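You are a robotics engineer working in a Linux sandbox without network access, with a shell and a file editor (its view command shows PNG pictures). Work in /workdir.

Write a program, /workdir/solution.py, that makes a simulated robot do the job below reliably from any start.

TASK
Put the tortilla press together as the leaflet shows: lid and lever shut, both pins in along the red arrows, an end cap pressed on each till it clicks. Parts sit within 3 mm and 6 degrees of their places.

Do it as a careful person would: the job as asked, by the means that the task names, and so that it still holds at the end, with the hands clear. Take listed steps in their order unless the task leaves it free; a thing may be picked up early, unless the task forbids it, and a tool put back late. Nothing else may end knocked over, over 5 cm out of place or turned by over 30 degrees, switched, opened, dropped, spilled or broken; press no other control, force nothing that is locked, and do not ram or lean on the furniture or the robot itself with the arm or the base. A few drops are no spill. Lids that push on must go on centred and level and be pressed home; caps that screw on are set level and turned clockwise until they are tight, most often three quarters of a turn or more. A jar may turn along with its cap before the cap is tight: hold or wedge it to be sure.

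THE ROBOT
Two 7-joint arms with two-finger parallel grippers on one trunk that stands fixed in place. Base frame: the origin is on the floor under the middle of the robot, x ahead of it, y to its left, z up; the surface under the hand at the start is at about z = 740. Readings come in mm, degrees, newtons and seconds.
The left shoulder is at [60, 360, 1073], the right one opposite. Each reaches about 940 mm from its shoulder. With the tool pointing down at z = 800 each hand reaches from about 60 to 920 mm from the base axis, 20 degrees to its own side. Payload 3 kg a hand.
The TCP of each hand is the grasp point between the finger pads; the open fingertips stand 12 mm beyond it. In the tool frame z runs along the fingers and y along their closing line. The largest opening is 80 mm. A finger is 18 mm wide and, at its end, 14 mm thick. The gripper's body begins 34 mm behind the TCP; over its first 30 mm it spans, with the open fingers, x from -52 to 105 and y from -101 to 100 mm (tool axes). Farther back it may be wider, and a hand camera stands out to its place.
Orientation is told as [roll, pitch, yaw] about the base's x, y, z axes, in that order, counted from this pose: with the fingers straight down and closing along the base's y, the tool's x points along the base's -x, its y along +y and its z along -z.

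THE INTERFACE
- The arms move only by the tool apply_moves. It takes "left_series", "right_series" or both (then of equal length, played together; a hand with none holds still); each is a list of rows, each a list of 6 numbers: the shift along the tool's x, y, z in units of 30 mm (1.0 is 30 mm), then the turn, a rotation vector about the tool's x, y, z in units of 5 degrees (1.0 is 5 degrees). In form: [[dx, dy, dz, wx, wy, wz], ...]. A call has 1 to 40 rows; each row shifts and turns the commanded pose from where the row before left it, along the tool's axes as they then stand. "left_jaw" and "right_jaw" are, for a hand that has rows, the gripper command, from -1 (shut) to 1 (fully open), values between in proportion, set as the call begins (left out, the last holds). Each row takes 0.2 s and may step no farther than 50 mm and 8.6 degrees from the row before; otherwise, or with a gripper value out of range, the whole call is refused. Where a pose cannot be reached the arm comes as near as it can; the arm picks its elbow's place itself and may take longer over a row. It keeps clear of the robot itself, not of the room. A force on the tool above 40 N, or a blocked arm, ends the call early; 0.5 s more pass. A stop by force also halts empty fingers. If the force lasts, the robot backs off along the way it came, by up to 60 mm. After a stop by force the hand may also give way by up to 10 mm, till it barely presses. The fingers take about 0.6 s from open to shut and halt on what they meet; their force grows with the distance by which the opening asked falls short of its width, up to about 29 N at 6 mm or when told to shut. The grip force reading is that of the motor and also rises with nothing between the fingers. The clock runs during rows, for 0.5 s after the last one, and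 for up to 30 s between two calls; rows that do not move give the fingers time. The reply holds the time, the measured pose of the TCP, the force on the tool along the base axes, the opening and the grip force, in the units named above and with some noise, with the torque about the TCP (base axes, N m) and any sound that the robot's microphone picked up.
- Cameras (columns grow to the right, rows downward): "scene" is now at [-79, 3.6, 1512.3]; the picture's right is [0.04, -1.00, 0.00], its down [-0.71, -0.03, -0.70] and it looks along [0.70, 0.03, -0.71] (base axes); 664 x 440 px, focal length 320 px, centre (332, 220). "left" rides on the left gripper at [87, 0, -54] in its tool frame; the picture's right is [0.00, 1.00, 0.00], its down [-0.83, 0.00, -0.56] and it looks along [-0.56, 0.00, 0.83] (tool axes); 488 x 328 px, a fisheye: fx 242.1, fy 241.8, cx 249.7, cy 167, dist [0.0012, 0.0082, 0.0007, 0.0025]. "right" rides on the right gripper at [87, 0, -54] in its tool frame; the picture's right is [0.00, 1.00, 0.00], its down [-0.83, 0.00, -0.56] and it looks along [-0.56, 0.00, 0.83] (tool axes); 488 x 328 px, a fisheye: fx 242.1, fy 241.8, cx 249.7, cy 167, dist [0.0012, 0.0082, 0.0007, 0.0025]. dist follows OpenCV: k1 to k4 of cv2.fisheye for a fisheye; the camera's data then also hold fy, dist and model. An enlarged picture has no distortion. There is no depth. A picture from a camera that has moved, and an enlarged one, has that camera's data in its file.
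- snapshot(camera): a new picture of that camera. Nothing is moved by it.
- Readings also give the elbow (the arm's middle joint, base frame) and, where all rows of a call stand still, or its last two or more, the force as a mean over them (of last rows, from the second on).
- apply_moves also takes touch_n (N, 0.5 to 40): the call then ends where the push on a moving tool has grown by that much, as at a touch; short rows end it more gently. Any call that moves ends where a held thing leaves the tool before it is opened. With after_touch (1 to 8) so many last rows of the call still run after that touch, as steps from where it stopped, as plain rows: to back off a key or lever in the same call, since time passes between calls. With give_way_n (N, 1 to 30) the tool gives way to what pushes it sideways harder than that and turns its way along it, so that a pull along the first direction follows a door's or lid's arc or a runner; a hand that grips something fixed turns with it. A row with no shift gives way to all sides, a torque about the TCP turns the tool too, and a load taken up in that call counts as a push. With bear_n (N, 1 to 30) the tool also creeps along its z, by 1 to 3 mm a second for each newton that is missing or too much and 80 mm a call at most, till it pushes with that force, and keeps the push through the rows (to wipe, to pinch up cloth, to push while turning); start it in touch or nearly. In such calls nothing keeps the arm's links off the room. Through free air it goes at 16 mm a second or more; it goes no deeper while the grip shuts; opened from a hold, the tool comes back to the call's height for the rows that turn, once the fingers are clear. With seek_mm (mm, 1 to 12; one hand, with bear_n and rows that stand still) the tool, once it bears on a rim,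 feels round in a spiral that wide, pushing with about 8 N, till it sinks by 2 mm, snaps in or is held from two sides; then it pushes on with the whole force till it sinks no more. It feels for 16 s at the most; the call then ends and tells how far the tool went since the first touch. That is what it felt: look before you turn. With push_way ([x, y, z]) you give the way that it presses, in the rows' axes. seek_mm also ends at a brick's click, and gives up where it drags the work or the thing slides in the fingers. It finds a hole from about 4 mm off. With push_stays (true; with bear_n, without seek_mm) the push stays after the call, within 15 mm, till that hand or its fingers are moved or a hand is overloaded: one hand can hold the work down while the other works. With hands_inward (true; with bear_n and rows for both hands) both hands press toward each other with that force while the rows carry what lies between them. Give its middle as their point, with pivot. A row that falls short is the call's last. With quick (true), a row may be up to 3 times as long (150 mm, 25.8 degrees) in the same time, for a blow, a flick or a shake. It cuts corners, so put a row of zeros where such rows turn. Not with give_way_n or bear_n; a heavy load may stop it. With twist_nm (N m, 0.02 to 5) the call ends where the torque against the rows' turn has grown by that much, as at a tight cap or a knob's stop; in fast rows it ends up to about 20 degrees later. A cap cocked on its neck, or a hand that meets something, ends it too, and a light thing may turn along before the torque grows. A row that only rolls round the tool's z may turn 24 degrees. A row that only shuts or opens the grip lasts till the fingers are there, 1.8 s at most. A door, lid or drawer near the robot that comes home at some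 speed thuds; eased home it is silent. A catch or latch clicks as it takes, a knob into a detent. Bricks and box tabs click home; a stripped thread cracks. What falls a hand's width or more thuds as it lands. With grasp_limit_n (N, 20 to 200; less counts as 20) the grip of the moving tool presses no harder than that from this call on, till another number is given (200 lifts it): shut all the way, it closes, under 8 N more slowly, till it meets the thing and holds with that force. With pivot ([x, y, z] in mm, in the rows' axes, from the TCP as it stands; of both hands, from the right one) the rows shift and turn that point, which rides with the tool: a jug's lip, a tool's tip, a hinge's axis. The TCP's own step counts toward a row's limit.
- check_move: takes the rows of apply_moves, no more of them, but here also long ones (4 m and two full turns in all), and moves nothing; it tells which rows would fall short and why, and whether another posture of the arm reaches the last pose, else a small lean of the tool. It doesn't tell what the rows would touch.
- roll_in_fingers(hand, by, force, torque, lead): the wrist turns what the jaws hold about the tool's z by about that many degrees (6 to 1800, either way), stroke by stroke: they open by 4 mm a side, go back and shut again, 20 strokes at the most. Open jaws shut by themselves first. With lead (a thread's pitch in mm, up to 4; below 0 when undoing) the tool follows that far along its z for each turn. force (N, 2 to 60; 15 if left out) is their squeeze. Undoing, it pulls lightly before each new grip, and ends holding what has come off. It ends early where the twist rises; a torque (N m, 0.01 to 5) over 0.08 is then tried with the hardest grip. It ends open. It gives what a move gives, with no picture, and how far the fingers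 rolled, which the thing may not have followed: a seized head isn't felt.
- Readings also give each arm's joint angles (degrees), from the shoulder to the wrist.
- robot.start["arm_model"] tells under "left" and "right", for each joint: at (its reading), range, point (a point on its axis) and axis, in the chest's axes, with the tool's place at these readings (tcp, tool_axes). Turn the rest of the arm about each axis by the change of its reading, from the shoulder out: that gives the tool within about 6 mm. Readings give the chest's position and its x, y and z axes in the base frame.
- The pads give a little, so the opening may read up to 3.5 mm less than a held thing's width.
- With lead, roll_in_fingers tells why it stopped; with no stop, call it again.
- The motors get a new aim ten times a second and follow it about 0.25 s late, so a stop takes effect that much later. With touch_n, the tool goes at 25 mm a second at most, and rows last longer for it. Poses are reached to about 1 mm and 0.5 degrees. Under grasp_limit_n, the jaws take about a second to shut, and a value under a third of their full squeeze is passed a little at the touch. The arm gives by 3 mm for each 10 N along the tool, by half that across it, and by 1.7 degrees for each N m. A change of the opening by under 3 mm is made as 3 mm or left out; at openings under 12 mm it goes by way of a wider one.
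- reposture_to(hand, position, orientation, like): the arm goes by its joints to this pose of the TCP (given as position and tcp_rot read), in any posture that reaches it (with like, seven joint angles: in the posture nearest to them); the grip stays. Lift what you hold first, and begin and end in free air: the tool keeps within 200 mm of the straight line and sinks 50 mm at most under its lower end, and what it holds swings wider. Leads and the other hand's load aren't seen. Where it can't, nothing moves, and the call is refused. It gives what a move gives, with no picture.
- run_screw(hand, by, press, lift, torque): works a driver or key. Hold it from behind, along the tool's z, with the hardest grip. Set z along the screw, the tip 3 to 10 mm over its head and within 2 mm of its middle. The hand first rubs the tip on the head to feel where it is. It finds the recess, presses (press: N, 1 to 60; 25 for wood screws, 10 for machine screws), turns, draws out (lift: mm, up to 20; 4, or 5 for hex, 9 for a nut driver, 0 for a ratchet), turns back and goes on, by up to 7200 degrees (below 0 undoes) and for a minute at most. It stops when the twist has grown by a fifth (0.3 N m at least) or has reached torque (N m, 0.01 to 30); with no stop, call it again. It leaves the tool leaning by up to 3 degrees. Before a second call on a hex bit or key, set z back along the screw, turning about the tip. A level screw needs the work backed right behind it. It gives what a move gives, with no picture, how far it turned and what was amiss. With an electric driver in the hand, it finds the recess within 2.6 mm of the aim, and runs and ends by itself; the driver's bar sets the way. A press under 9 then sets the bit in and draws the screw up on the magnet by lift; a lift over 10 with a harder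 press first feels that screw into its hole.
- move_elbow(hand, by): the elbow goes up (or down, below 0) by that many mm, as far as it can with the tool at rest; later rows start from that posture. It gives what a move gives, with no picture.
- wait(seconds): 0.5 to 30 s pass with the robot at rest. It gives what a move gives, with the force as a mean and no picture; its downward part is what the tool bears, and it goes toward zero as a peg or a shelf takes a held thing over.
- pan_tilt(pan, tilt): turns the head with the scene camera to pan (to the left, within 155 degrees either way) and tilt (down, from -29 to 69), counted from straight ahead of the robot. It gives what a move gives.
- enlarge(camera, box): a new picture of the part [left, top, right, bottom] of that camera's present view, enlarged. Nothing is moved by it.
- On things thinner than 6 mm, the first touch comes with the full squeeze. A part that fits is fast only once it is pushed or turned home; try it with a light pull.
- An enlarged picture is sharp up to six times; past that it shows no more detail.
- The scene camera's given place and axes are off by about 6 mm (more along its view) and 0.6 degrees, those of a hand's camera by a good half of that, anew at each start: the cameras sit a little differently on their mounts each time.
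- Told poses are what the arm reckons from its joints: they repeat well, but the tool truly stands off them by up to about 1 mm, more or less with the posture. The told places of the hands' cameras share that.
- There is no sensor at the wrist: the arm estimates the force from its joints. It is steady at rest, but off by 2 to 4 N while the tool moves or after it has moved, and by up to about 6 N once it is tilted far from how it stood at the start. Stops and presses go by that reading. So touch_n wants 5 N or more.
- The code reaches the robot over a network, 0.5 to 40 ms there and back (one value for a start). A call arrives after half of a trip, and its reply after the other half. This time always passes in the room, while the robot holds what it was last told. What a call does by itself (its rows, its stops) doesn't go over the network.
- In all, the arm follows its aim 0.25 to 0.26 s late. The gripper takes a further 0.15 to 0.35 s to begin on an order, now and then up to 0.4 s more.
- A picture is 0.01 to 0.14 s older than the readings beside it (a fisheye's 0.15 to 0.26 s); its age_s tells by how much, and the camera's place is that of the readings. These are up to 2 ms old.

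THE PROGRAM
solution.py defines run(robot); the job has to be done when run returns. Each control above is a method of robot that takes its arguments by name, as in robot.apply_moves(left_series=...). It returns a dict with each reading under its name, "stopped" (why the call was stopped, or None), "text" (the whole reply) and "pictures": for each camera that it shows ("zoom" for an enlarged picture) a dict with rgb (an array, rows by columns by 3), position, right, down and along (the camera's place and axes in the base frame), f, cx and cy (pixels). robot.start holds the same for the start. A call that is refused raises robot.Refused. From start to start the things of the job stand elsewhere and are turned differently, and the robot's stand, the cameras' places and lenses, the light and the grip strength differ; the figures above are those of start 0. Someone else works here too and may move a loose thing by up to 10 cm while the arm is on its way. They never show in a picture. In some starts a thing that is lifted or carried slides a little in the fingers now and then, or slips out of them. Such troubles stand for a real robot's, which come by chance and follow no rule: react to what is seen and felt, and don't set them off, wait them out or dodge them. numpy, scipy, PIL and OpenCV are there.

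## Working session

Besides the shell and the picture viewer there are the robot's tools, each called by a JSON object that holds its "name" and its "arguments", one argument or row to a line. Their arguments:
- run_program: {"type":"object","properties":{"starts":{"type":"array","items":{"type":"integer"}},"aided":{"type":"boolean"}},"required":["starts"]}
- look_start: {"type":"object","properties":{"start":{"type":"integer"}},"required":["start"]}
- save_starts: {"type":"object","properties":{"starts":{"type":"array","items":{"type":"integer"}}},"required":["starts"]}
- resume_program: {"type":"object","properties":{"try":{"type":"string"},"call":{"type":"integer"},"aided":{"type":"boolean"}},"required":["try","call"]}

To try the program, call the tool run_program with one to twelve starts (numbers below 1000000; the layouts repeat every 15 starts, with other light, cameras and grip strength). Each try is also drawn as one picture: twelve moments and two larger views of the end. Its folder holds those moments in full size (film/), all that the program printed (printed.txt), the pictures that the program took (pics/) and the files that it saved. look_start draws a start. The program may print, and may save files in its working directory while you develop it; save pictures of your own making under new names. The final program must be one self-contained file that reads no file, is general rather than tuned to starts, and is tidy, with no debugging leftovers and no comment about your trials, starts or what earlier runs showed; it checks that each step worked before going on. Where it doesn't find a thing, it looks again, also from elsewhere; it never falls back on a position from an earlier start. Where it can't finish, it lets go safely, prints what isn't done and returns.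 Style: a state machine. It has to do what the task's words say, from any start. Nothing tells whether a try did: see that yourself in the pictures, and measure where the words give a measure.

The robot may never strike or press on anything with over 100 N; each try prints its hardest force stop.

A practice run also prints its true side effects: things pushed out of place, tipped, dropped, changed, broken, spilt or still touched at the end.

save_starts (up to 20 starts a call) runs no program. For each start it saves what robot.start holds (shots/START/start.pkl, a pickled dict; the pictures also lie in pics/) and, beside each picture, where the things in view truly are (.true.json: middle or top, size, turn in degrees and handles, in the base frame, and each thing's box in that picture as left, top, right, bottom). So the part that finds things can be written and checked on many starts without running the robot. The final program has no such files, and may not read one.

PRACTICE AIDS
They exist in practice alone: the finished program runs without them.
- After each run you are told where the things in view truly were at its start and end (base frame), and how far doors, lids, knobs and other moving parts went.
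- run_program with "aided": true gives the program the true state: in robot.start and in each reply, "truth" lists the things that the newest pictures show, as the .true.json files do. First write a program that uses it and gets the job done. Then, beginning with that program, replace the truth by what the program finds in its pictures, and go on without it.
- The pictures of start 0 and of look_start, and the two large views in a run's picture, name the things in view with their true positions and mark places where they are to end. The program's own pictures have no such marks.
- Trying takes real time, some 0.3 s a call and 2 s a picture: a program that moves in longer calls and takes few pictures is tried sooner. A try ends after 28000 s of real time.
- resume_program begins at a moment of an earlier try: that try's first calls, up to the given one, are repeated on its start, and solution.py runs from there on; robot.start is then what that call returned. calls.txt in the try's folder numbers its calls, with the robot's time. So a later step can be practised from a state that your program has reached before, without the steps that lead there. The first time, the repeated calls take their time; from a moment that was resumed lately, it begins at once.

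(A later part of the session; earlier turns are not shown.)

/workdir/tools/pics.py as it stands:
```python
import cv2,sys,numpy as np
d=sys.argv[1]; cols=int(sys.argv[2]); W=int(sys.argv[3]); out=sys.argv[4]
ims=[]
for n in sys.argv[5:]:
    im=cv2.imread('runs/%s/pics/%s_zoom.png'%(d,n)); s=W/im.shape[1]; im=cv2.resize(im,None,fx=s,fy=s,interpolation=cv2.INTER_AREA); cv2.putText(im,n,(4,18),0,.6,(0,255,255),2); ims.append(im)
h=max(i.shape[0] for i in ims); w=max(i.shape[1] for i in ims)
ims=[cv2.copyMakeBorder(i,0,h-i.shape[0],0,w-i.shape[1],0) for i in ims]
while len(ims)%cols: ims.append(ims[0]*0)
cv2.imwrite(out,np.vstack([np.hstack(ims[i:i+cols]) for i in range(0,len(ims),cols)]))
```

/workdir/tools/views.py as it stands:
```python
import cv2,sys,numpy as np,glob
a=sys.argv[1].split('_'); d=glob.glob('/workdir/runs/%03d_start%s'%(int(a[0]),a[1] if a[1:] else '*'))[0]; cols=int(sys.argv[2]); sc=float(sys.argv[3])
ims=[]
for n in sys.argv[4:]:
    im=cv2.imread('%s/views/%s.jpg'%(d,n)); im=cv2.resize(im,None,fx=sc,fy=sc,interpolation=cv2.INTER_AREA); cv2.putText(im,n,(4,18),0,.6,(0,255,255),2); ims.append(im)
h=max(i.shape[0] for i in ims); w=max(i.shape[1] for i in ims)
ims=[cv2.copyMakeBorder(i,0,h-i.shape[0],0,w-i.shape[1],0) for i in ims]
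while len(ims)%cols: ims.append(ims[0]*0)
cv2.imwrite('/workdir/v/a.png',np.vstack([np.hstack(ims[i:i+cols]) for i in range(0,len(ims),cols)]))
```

View /workdir/v/a.png

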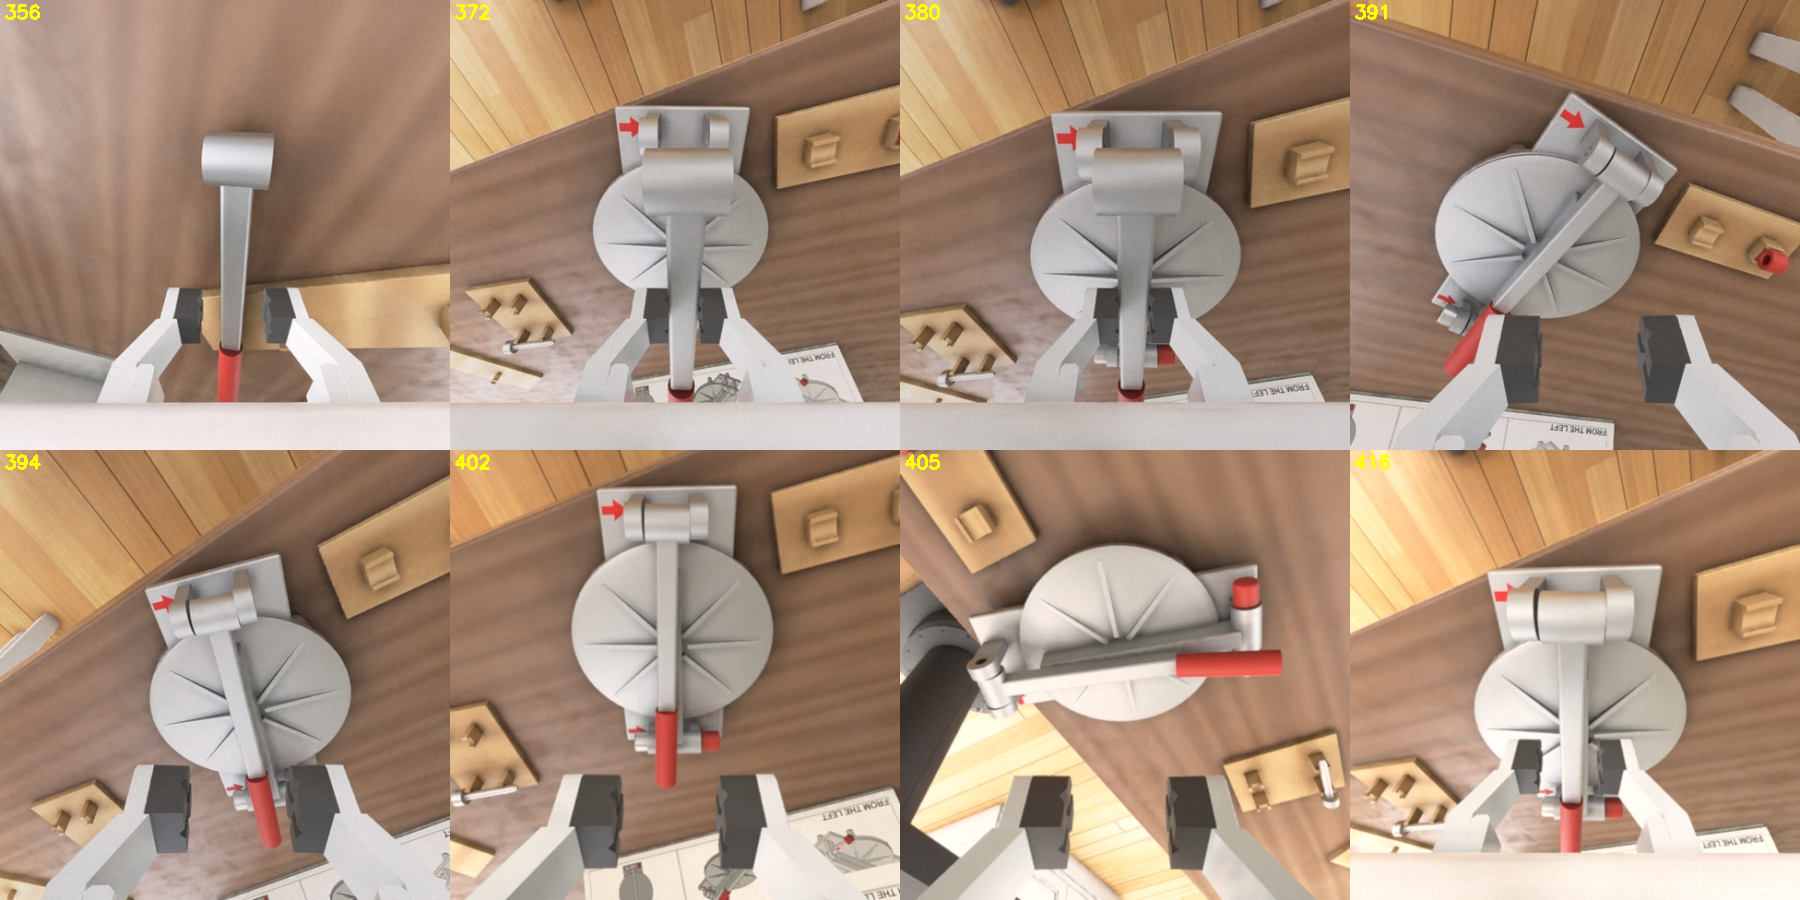

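{"name": "run_program", "arguments": {
  "starts": [270,271,272,273,274,275,276,277,278,279,280,281]
}}

```text
start 270: the program ran to its end; ended at 834 s after 542 calls; force stops 0; side effects: none; picture: runs/065_start270/film.png
truly, at the start (base frame, mm): press base middle [773.0, 83.0, 776.0], turned -74.0 degrees; press lid middle [771.0, 356.0, 753.0], turned -139.0 degrees; press lever middle [582.0, -324.0, 756.0], turned -156.0 degrees; hinge pin middle [781.0, -113.0, 770.0], turned 17.0 degrees; hinge pin middle [847.0, -92.0, 770.0], turned 17.0 degrees; end cap middle [574.0, 327.0, 769.0], turned 169.0 degrees; end cap middle [563.0, 269.0, 769.0], turned 169.0 degrees; lever rest middle [667.0, -282.0, 751.0], turned -123.0 degrees; cap rest middle [569.0, 298.0, 751.0], turned -101.0 degrees; pin rest middle [814.0, -105.0, 755.0], turned -73.0 degrees
truly, at the end (base frame, mm): press base middle [665.0, 60.0, 776.0], turned -99.0 degrees; press lid middle [680.0, 57.0, 781.0], turned -99.0 degrees; press lever middle [666.0, 60.0, 808.0], turned -100.0 degrees; hinge pin middle [763.0, 44.0, 782.0], turned -9.0 degrees; hinge pin middle [567.0, 76.0, 800.0], turned -9.0 degrees; end cap middle [573.0, 109.0, 800.0], turned -9.0 degrees; end cap middle [768.0, 77.0, 782.0], turned 171.0 degrees; cap rest middle [567.0, 298.0, 751.0], turned -101.0 degrees; lever rest middle [667.0, -281.0, 751.0], turned -123.0 degrees
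Setback: the lid had to be laid down elsewhere first.
The lid lies 0.5 mm and the lever 0.1 mm off the middle.
The press is put together.

start 271: the program ran to its end; ended at 864 s after 550 calls; force stops 0; side effects: none; picture: runs/065_start271/film.png
truly, at the start (base frame, mm): press base middle [695.0, 24.0, 776.0], turned 93.0 degrees; press lid middle [830.0, 322.0, 753.0], turned 38.0 degrees; press lever middle [839.0, -282.0, 762.0], turned 115.0 degrees; hinge pin middle [740.0, -150.0, 770.0], turned -3.0 degrees; hinge pin middle [809.0, -154.0, 770.0], turned -3.0 degrees; end cap middle [649.0, 369.0, 769.0], turned 159.0 degrees; end cap middle [627.0, 313.0, 769.0], turned 159.0 degrees; cap rest middle [639.0, 341.0, 751.0], turned -111.0 degrees; lever rest middle [743.0, -269.0, 751.0], turned -98.0 degrees; pin rest middle [774.0, -155.0, 755.0], turned -93.0 degrees
truly, at the end (base frame, mm): press base middle [666.0, 43.0, 776.0], turned -110.0 degrees; press lid middle [680.0, 37.0, 781.0], turned -110.0 degrees; press lever middle [667.0, 43.0, 808.0], turned -110.0 degrees; hinge pin middle [759.0, 10.0, 782.0], turned -20.0 degrees; hinge pin middle [573.0, 77.0, 800.0], turned -20.0 degrees; end cap middle [770.0, 41.0, 782.0], turned 160.0 degrees; end cap middle [584.0, 108.0, 800.0], turned 160.0 degrees; cap rest middle [637.0, 341.0, 751.0], turned -112.0 degrees
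Setback: the lever had to be laid down elsewhere first.
The lid lies 0.9 mm and the lever 0.2 mm off the middle.
The press is put together.

start 272: the program ran to its end; ended at 779 s after 495 calls; force stops 0; side effects: none; picture: runs/065_start272/film.png
truly, at the start (base frame, mm): press base middle [727.0, 147.0, 776.0], turned 0.0 degrees; press lid middle [764.0, 426.0, 753.0], turned 88.0 degrees; press lever middle [678.0, -259.0, 760.0], turned 104.0 degrees; hinge pin middle [610.0, -33.0, 770.0], turned -2.0 degrees; hinge pin middle [680.0, -35.0, 770.0], turned -2.0 degrees; end cap middle [596.0, 389.0, 769.0], turned 164.0 degrees; end cap middle [579.0, 332.0, 769.0], turned 164.0 degrees; lever rest middle [663.0, -199.0, 751.0], turned -109.0 degrees; pin rest middle [644.0, -36.0, 755.0], turned -92.0 degrees; cap rest middle [588.0, 360.0, 751.0], turned -106.0 degrees
truly, at the end (base frame, mm): press base middle [666.0, 116.0, 776.0], turned -100.0 degrees; press lid middle [681.0, 112.0, 781.0], turned -100.0 degrees; press lever middle [667.0, 116.0, 808.0], turned -100.0 degrees; hinge pin middle [568.0, 132.0, 800.0], turned -10.0 degrees; hinge pin middle [764.0, 100.0, 782.0], turned -10.0 degrees; end cap middle [574.0, 165.0, 800.0], turned 171.0 degrees; end cap middle [769.0, 132.0, 782.0], turned 170.0 degrees; cap rest middle [588.0, 360.0, 751.0], turned -106.0 degrees; yellow tin middle [650.0, -730.0, 749.0], turned -84.0 degrees
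The lid lies 1.4 mm and the lever 0.1 mm off the middle.
The press is put together.

start 273: the program ran to its end; ended at 1879 s after 1130 calls; force stops 0; side effects: none; picture: runs/065_start273/film.png
truly, at the start (base frame, mm): press base middle [784.0, 144.0, 776.0], turned -97.0 degrees; press lid middle [809.0, 424.0, 753.0], turned 158.0 degrees; press lever middle [801.0, -328.0, 755.0], turned -37.0 degrees; hinge pin middle [720.0, -69.0, 770.0], turned 2.0 degrees; hinge pin middle [790.0, -66.0, 770.0], turned 2.0 degrees; end cap middle [570.0, 332.0, 769.0], turned 173.0 degrees; end cap middle [562.0, 272.0, 769.0], turned 173.0 degrees; lever rest middle [830.0, -312.0, 751.0], turned -113.0 degrees; pin rest middle [754.0, -70.0, 755.0], turned -88.0 degrees; cap rest middle [567.0, 302.0, 751.0], turned -97.0 degrees
truly, at the end (base frame, mm): press base middle [630.0, 132.0, 776.0], turned -109.0 degrees; press lid middle [645.0, 127.0, 781.0], turned -110.0 degrees; press lever middle [632.0, 131.0, 808.0], turned -110.0 degrees; hinge pin middle [724.0, 99.0, 782.0], turned -19.0 degrees; hinge pin middle [537.0, 165.0, 800.0], turned -20.0 degrees; end cap middle [548.0, 196.0, 800.0], turned 160.0 degrees; end cap middle [735.0, 131.0, 782.0], turned 160.0 degrees; cap rest middle [567.0, 302.0, 751.0], turned -97.0 degrees
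Setback: the lever slipped out of the right hand.
Setback: the lever is not where it was seen.
Setback: the lever has to be taken anew.
Setback: the lever is not where it was seen.
Setback: the lever has to be taken anew.
Setback: the lever is not where it was seen.
Setback: the lever has to be taken anew.
Setback: the lever is not where it was seen.
Setback: the lever has to be taken anew.
Setback: the lever is not where it was seen.
Setback: the lever has to be taken anew.
Setback: the lever is not where it was seen.
Setback: the lever has to be taken anew.
Setback: the lever is not where it was seen.
Setback: the lever has to be taken anew.
Setback: the lever slipped out of the right hand.
Setback: the lever slipped out of the left hand.
The lid lies 0.2 mm and the lever 0.6 mm off the middle.
The press is put together.

start 274: the program ran to its end; ended at 781 s after 518 calls; force stops 0; side effects: none; picture: runs/065_start274/film.png
truly, at the start (base frame, mm): press base middle [741.0, 70.0, 776.0], turned -94.0 degrees; press lid middle [734.0, 292.0, 753.0], turned -175.0 degrees; press lever middle [654.0, -312.0, 756.0], turned -117.0 degrees; hinge pin middle [701.0, -109.0, 770.0], turned -17.0 degrees; hinge pin middle [768.0, -129.0, 770.0], turned -17.0 degrees; end cap middle [569.0, 359.0, 769.0], turned -173.0 degrees; end cap middle [577.0, 299.0, 769.0], turned -173.0 degrees; cap rest middle [574.0, 329.0, 751.0], turned -82.0 degrees; lever rest middle [710.0, -238.0, 751.0], turned -87.0 degrees; pin rest middle [733.0, -121.0, 755.0], turned -107.0 degrees
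truly, at the end (base frame, mm): press base middle [665.0, 79.0, 776.0], turned -110.0 degrees; press lid middle [680.0, 73.0, 781.0], turned -109.0 degrees; press lever middle [667.0, 79.0, 808.0], turned -109.0 degrees; hinge pin middle [758.0, 45.0, 782.0], turned -20.0 degrees; hinge pin middle [572.0, 111.0, 800.0], turned -20.0 degrees; end cap middle [583.0, 143.0, 800.0], turned 160.0 degrees; end cap middle [769.0, 77.0, 782.0], turned 160.0 degrees; cap rest middle [574.0, 329.0, 751.0], turned -82.0 degrees
The lid lies 0.1 mm and the lever 0.5 mm off the middle.
The press is put together.

start 275: the program ran to its end; ended at 860 s after 533 calls; force stops 0; side effects: none; picture: runs/065_start275/film.png
truly, at the start (base frame, mm): press base middle [697.0, 46.0, 776.0], turned 86.0 degrees; press lid middle [787.0, 282.0, 753.0], turned 50.0 degrees; press lever middle [830.0, -179.0, 758.0], turned 9.0 degrees; hinge pin middle [653.0, -137.0, 770.0], turned 19.0 degrees; hinge pin middle [720.0, -114.0, 770.0], turned 19.0 degrees; end cap middle [580.0, 318.0, 769.0], turned -179.0 degrees; end cap middle [582.0, 258.0, 769.0], turned -179.0 degrees; cap rest middle [582.0, 288.0, 751.0], turned -89.0 degrees; pin rest middle [687.0, -128.0, 755.0], turned -71.0 degrees
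truly, at the end (base frame, mm): press base middle [629.0, 115.0, 776.0], turned -100.0 degrees; press lid middle [645.0, 112.0, 781.0], turned -100.0 degrees; press lever middle [631.0, 115.0, 808.0], turned -100.0 degrees; hinge pin middle [532.0, 131.0, 800.0], turned -10.0 degrees; hinge pin middle [727.0, 98.0, 782.0], turned -10.0 degrees; end cap middle [538.0, 163.0, 800.0], turned 170.0 degrees; end cap middle [733.0, 131.0, 782.0], turned 170.0 degrees; cap rest middle [581.0, 288.0, 751.0], turned -88.0 degrees
Setback: the lid slipped out of the left hand.
The lid lies 0.5 mm and the lever 0.0 mm off the middle.
The press is put together.

start 276: the program ran to its end; ended at 791 s after 508 calls; force stops 0; side effects: none; picture: runs/065_start276/film.png
truly, at the start (base frame, mm): press base middle [808.0, 80.0, 776.0], turned -44.0 degrees; press lid middle [881.0, 397.0, 753.0], turned 71.0 degrees; press lever middle [795.0, -361.0, 756.0], turned -55.0 degrees; hinge pin middle [740.0, -129.0, 770.0], turned 6.0 degrees; hinge pin middle [810.0, -122.0, 770.0], turned 6.0 degrees; end cap middle [685.0, 374.0, 769.0], turned 163.0 degrees; end cap middle [668.0, 317.0, 769.0], turned 163.0 degrees; pin rest middle [775.0, -128.0, 755.0], turned -84.0 degrees; lever rest middle [827.0, -271.0, 751.0], turned -105.0 degrees; cap rest middle [677.0, 346.0, 751.0], turned -107.0 degrees
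truly, at the end (base frame, mm): press base middle [720.0, 97.0, 776.0], turned -109.0 degrees; press lid middle [735.0, 92.0, 781.0], turned -109.0 degrees; press lever middle [722.0, 97.0, 808.0], turned -109.0 degrees; hinge pin middle [814.0, 65.0, 782.0], turned 161.0 degrees; hinge pin middle [627.0, 130.0, 800.0], turned -19.0 degrees; end cap middle [638.0, 161.0, 800.0], turned 160.0 degrees; end cap middle [825.0, 96.0, 782.0], turned 161.0 degrees; cap rest middle [677.0, 346.0, 751.0], turned -107.0 degrees
The lid lies 0.6 mm and the lever 0.3 mm off the middle.
The press is put together.

start 277: the program ran to its end; ended at 776 s after 512 calls; force stops 0; side effects: none; picture: runs/065_start277/film.png
truly, at the start (base frame, mm): press base middle [691.0, 65.0, 776.0], turned 90.0 degrees; press lid middle [787.0, 381.0, 753.0], turned -63.0 degrees; press lever middle [570.0, -357.0, 756.0], turned 26.0 degrees; hinge pin middle [660.0, -152.0, 770.0], turned 27.0 degrees; hinge pin middle [722.0, -119.0, 770.0], turned 27.0 degrees; end cap middle [610.0, 379.0, 769.0], turned 178.0 degrees; end cap middle [608.0, 319.0, 769.0], turned 178.0 degrees; lever rest middle [661.0, -312.0, 751.0], turned -112.0 degrees; pin rest middle [691.0, -138.0, 755.0], turned -62.0 degrees; cap rest middle [610.0, 349.0, 751.0], turned -92.0 degrees
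truly, at the end (base frame, mm): press base middle [629.0, 114.0, 776.0], turned -100.0 degrees; press lid middle [644.0, 112.0, 781.0], turned -100.0 degrees; press lever middle [630.0, 114.0, 808.0], turned -100.0 degrees; hinge pin middle [532.0, 132.0, 800.0], turned -10.0 degrees; hinge pin middle [727.0, 98.0, 782.0], turned -10.0 degrees; end cap middle [537.0, 164.0, 800.0], turned 52.0 degrees; end cap middle [732.0, 130.0, 782.0], turned 170.0 degrees; cap rest middle [607.0, 349.0, 751.0], turned -91.0 degrees; lever rest middle [661.0, -312.0, 751.0], turned -112.0 degrees
The lid lies 0.6 mm and the lever 0.1 mm off the middle.
The press is put together.

start 278: the program ran to its end; ended at 848 s after 548 calls; force stops 0; side effects: none; picture: runs/065_start278/film.png
truly, at the start (base frame, mm): press base middle [708.0, 105.0, 776.0], turned -88.0 degrees; press lid middle [817.0, 413.0, 753.0], turned 65.0 degrees; press lever middle [824.0, -191.0, 756.0], turned 172.0 degrees; hinge pin middle [675.0, -180.0, 770.0], turned 32.0 degrees; hinge pin middle [734.0, -143.0, 770.0], turned 32.0 degrees; end cap middle [612.0, 296.0, 769.0], turned -175.0 degrees; end cap middle [617.0, 236.0, 769.0], turned -175.0 degrees; pin rest middle [705.0, -164.0, 755.0], turned -58.0 degrees; cap rest middle [615.0, 266.0, 751.0], turned -85.0 degrees; lever rest middle [733.0, -306.0, 751.0], turned -102.0 degrees
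truly, at the end (base frame, mm): press base middle [646.0, 96.0, 776.0], turned -99.0 degrees; press lid middle [662.0, 93.0, 781.0], turned -99.0 degrees; press lever middle [648.0, 98.0, 808.0], turned -98.0 degrees; hinge pin middle [549.0, 111.0, 800.0], turned -9.0 degrees; hinge pin middle [744.0, 81.0, 782.0], turned -9.0 degrees; end cap middle [554.0, 144.0, 800.0], turned 172.0 degrees; end cap middle [749.0, 114.0, 782.0], turned 171.0 degrees; cap rest middle [615.0, 266.0, 751.0], turned -85.0 degrees; lever rest middle [733.0, -306.0, 751.0], turned -102.0 degrees
Setback: the lever had to be laid down elsewhere first.
The lid lies 0.3 mm and the lever 1.4 mm off the middle.
The press is put together.

start 279: the program ran to its end; ended at 767 s after 508 calls; force stops 0; side effects: none; picture: runs/065_start279/film.png
truly, at the start (base frame, mm): press base middle [696.0, 95.0, 776.0], turned -59.0 degrees; press lid middle [772.0, 374.0, 753.0], turned 137.0 degrees; press lever middle [874.0, -268.0, 762.0], turned 13.0 degrees; hinge pin middle [668.0, -92.0, 770.0], turned -6.0 degrees; hinge pin middle [737.0, -99.0, 770.0], turned -6.0 degrees; end cap middle [591.0, 343.0, 769.0], turned 176.0 degrees; end cap middle [587.0, 283.0, 769.0], turned 176.0 degrees; cap rest middle [590.0, 313.0, 751.0], turned -94.0 degrees; pin rest middle [702.0, -98.0, 755.0], turned -96.0 degrees; lever rest middle [809.0, -276.0, 751.0], turned -57.0 degrees
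truly, at the end (base frame, mm): press base middle [630.0, 152.0, 776.0], turned -110.0 degrees; press lid middle [645.0, 148.0, 781.0], turned -110.0 degrees; press lever middle [631.0, 152.0, 808.0], turned -110.0 degrees; hinge pin middle [723.0, 119.0, 782.0], turned -20.0 degrees; hinge pin middle [537.0, 186.0, 800.0], turned -20.0 degrees; end cap middle [548.0, 217.0, 800.0], turned 160.0 degrees; end cap middle [734.0, 150.0, 782.0], turned 160.0 degrees; cap rest middle [589.0, 313.0, 751.0], turned -94.0 degrees
The lid lies 0.5 mm and the lever 0.3 mm off the middle.
The press is put together.

start 280: the program ran to its end; ended at 791 s after 512 calls; force stops 0; side effects: none; picture: runs/065_start280/film.png
truly, at the start (base frame, mm): press base middle [727.0, 59.0, 776.0], turned 88.0 degrees; press lid middle [811.0, 302.0, 753.0], turned -87.0 degrees; press lever middle [712.0, -249.0, 762.0], turned -82.0 degrees; hinge pin middle [654.0, -121.0, 770.0], turned 9.0 degrees; hinge pin middle [723.0, -110.0, 770.0], turned 9.0 degrees; end cap middle [650.0, 334.0, 769.0], turned 161.0 degrees; end cap middle [631.0, 277.0, 769.0], turned 161.0 degrees; cap rest middle [642.0, 305.0, 751.0], turned -109.0 degrees; lever rest middle [718.0, -280.0, 751.0], turned -64.0 degrees; pin rest middle [689.0, -118.0, 755.0], turned -81.0 degrees
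truly, at the end (base frame, mm): press base middle [665.0, 79.0, 776.0], turned -109.0 degrees; press lid middle [680.0, 74.0, 781.0], turned -109.0 degrees; press lever middle [667.0, 79.0, 808.0], turned -109.0 degrees; hinge pin middle [572.0, 112.0, 800.0], turned -19.0 degrees; hinge pin middle [759.0, 47.0, 782.0], turned -19.0 degrees; end cap middle [583.0, 144.0, 800.0], turned 161.0 degrees; end cap middle [770.0, 78.0, 782.0], turned 161.0 degrees; cap rest middle [642.0, 305.0, 751.0], turned -109.0 degrees; lever rest middle [718.0, -280.0, 751.0], turned -64.0 degrees
The lid lies 0.5 mm and the lever 0.2 mm off the middle.
The press is put together.

start 281: the program ran to its end; ended at 774 s after 496 calls; force stops 0; side effects: none; picture: runs/065_start281/film.png
truly, at the start (base frame, mm): press base middle [724.0, 103.0, 776.0], turned -101.0 degrees; press lid middle [791.0, 362.0, 753.0], turned 93.0 degrees; press lever middle [789.0, -313.0, 765.0], turned -13.0 degrees; hinge pin middle [712.0, -98.0, 770.0], turned -8.0 degrees; hinge pin middle [782.0, -108.0, 770.0], turned -8.0 degrees; end cap middle [589.0, 351.0, 769.0], turned -178.0 degrees; end cap middle [591.0, 291.0, 769.0], turned -178.0 degrees; cap rest middle [591.0, 321.0, 751.0], turned -88.0 degrees; lever rest middle [783.0, -266.0, 751.0], turned -64.0 degrees; pin rest middle [746.0, -105.0, 755.0], turned -98.0 degrees
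truly, at the end (base frame, mm): press base middle [647.0, 115.0, 776.0], turned -119.0 degrees; press lid middle [660.0, 107.0, 781.0], turned -119.0 degrees; press lever middle [648.0, 114.0, 808.0], turned -118.0 degrees; hinge pin middle [734.0, 68.0, 782.0], turned -29.0 degrees; hinge pin middle [560.0, 163.0, 800.0], turned -29.0 degrees; end cap middle [576.0, 192.0, 800.0], turned 151.0 degrees; end cap middle [750.0, 97.0, 782.0], turned 151.0 degrees; cap rest middle [590.0, 321.0, 751.0], turned -88.0 degrees; yellow tin middle [650.0, -780.0, 749.0], turned -84.0 degrees
The lid lies 0.9 mm and the lever 0.7 mm off the middle.
The press is put together.
```

```bash
cd /workdir && python3 tools/views.py 64_258 3 1.2 61 62 63 64; cp v/a.png v/b.png; awk '/HAND_OVER/{f=1} f{print}' runs/064_start258/log.txt | sed -n '1,32p' | cut -c1-160; ls runs/065_start273/pics | grep zoom.png | sed 's/_zoom.png//' | tr '\n' ' '
```

```text
  444 HAND_OVER done 3 call 353 MB 209
  446   jaws right 28 28.1
  448   travel right (780.7, -353.5, 850.0 | -175.9, 10.3, -103.9) e [ 0.4 -0.   0.5]
  449    fit v[59, 60, 61] LEVER 0.74 1726mm d(0.3,1.1)
  449    fit v[59, 60, 61] LEVER 0.61 1789mm d(2.9,0.7)
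  449    fit v[59, 60, 61] LEVER 0.74 1700mm d(4.8,1.0)
  449    fit v[59, 60, 61] LEVER 0.74 1734mm d(5.2,1.2)
  449    fit v[59, 60, 61] LEVER 0.57 1643mm d(4.5,2.2)
  449    fit v[61] LEVER 0.75 590mm d(0.3,0.7)
  449   at lever (820.2, -228.1, 755.6 | 9.8, -87.0, 155.4) truth-est [-0.3 -1.8 -1.9]
  452   feel right (787.8, -343.5, 793.2 | -177.0, 9.5, -104.3)  e [-0.5  0.3  0.3] F [0.53 0.49 2.22]
  455    fit v[59, 60, 61, 62] LEVER 0.74 2376mm d(0.1,0.6)
  456    fit v[59, 60, 61, 62] LEVER 0.62 2381mm d(3.1,0.8)
  456    fit v[59, 60, 61, 62] LEVER 0.74 2380mm d(5.0,0.6)
  456    fit v[59, 60, 61, 62] LEVER 0.74 2382mm d(5.0,0.7)
  456    fit v[59, 60, 61, 62] LEVER 0.60 2241mm d(4.7,6.0)
  456    fit v[62] LEVER 0.77 585mm d(0.3,0.8)
  456   at lever (820.2, -228.2, 755.8 | 12.3, -87.0, 152.8) truth-est [-0.2 -1.7 -2.2]
  457   feel right (788.6, -342.1, 783.7 | -177.1, 9.4, -104.4)  e [0.4 0.2 0.4] F [0.49 0.15 0.85]
  460   feel right (790.4, -339.2, 764.0 | -177.1, 9.4, -104.4)  e [ 0.7 -0.2  0. ] F [0.35 1.01 1.51]
  464   jaws right 0 13.6
  466   feel right (790.0, -339.3, 789.3 | -177.2, 9.4, -104.5)  e [ 0.   0.5 -0.6] F [-0.35  0.5  -0.05]
  472   travel right (589.1, -8.9, 933.6 | -135.1, 0.1, -0.1) e [-1.8 -0.3 -1.8]
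  480    fit v[63] LEVER 0.45
  480   load (-0.3, 3.4, -0.0 | 0.1, -0.4, 0.4) lever truth-est [-0.3  7.4 -8.4] basez 739.9
  483   jaws left 44 43.7
  487   travel left (534.1, 86.9, 1003.5 | -135.2, 6.8, 173.3) e [-0.7  0.5  1. ]
  489    fit v[63, 64] LEVER 0.32 879mm d(1.6,1.8)
  489    fit v[63, 64] LEVER 0.26 828mm d(3.3,2.6)
  489    fit v[63, 64] LEVER 0.33 871mm d(3.0,6.3)
  489    fit v[63, 64] LEVER 0.34 889mm d(1.6,3.2)
  489    fit v[63, 64] LEVER 0.36 835mm d(1.5,2.6)
006 007 008 009 010 011 015 018 022 025 029 031 038 041 045 048 052 054 059 060 061 062 063 064 068 072 080 1009 1017 1029 1032 1035 1038 1042 1049 104 1064 106 1071 1079 1082 1089 1101 1104 1108 110 1112 1119 1134 1139 113 1152 1158 1180 1183 1186 1189 118 126 145 153 166 169 175 178 183 190 207 214 221 228 232 239 252 256 260 264 272 288 292 306 312 319 342 345 351 354 357 361 369 387 388 389 390 391 392 395 399 402 405 410 417 437 441 451 452 453 454 455 456 460 469 473 476 479 486 507 511 521 522 523 524 525 526 531 540 543 547 550 557 578 582 591 592 593 594 595 596 601 610 613 616 620 627 647 652 661 662 663 664 665 666 671 680 683 686 689 697 717 721 732 733 734 735 736 737 741 750 753 756 759 767 787 791 801 802 803 804 805 806 810 819 822 825 828 835 856 860 869 870 871 872 873 874 877 886 889 892 895 902 922 923 924 925 926 927 930 932 935 938 942 949 967 968 969 970 971 972 975 977 980 983 987 994 
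```

View /workdir/v/b.png

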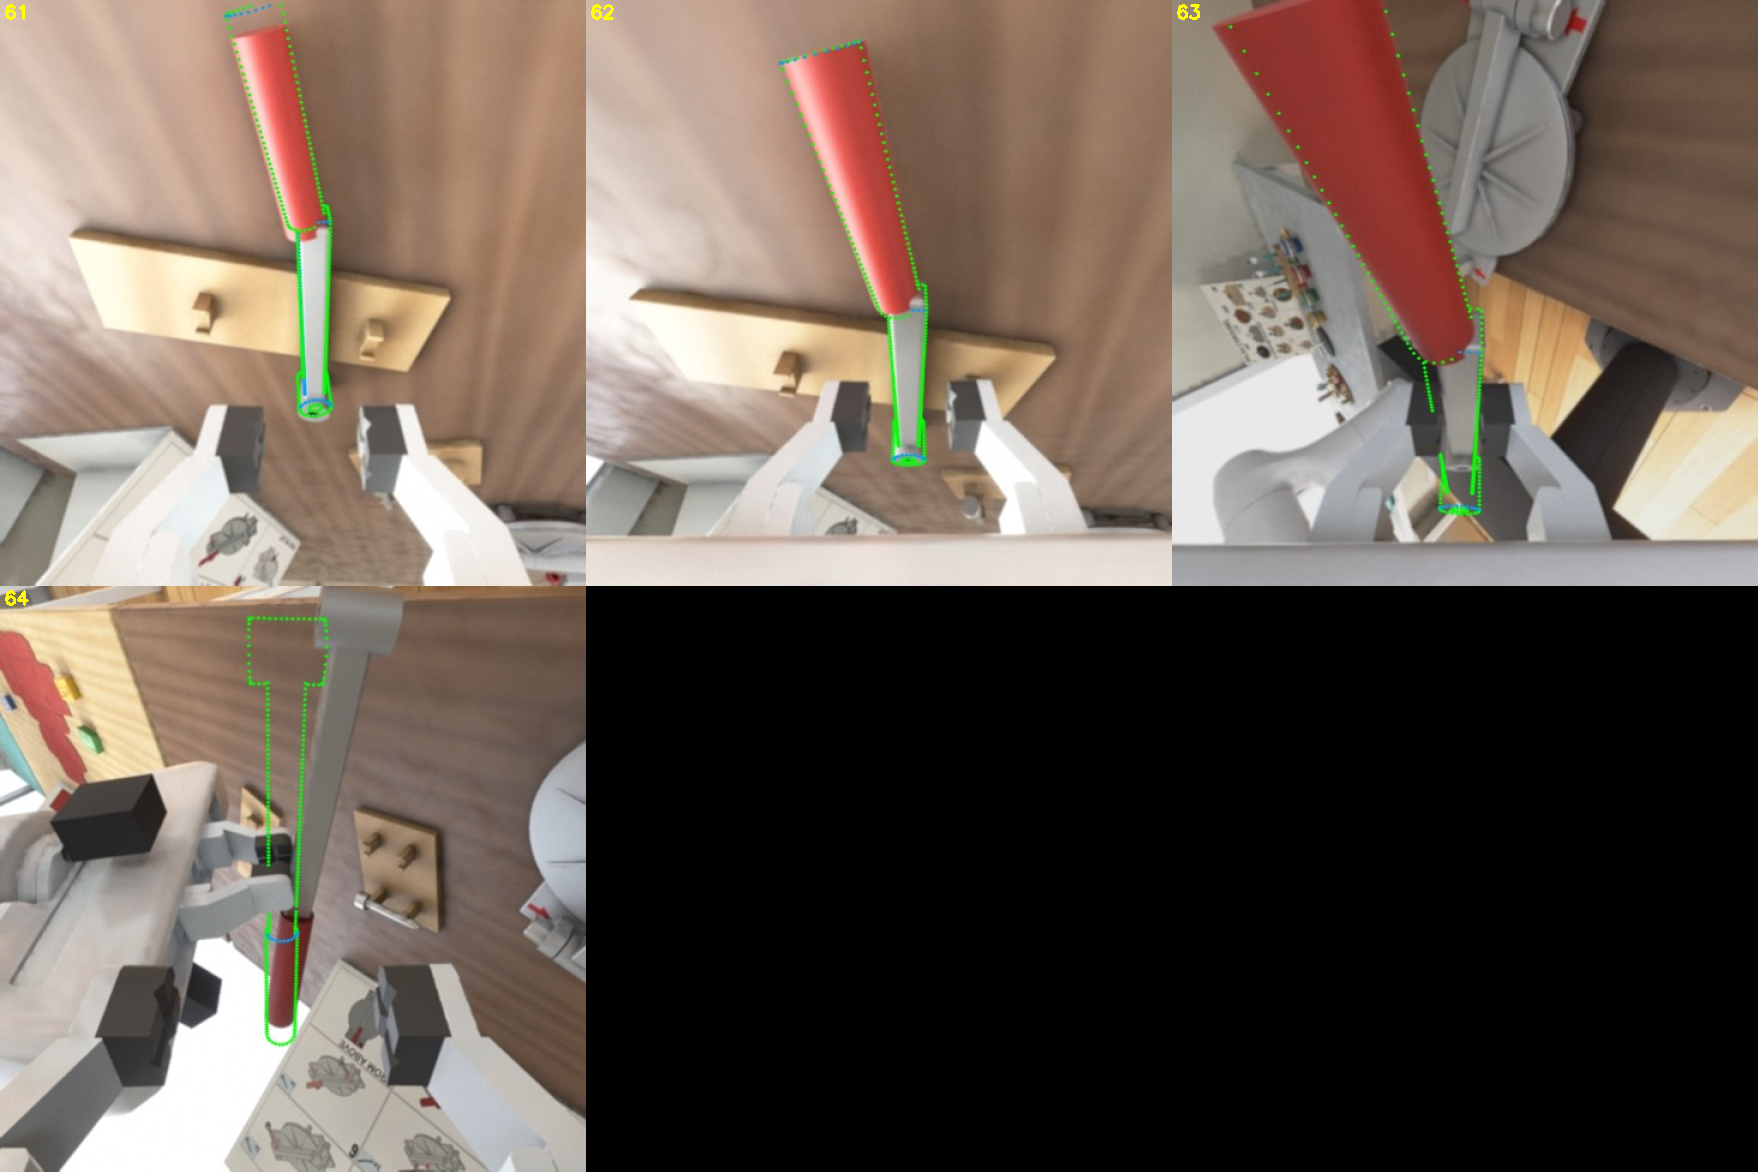

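```bash
cd /workdir && python3 tools/pics.py 065_start273 5 380 v/a.png 369 405 417 437 441 476 486 507 511 578 582 647 652 717 721 787 791 856 860 902
```

```text
(no output)
```

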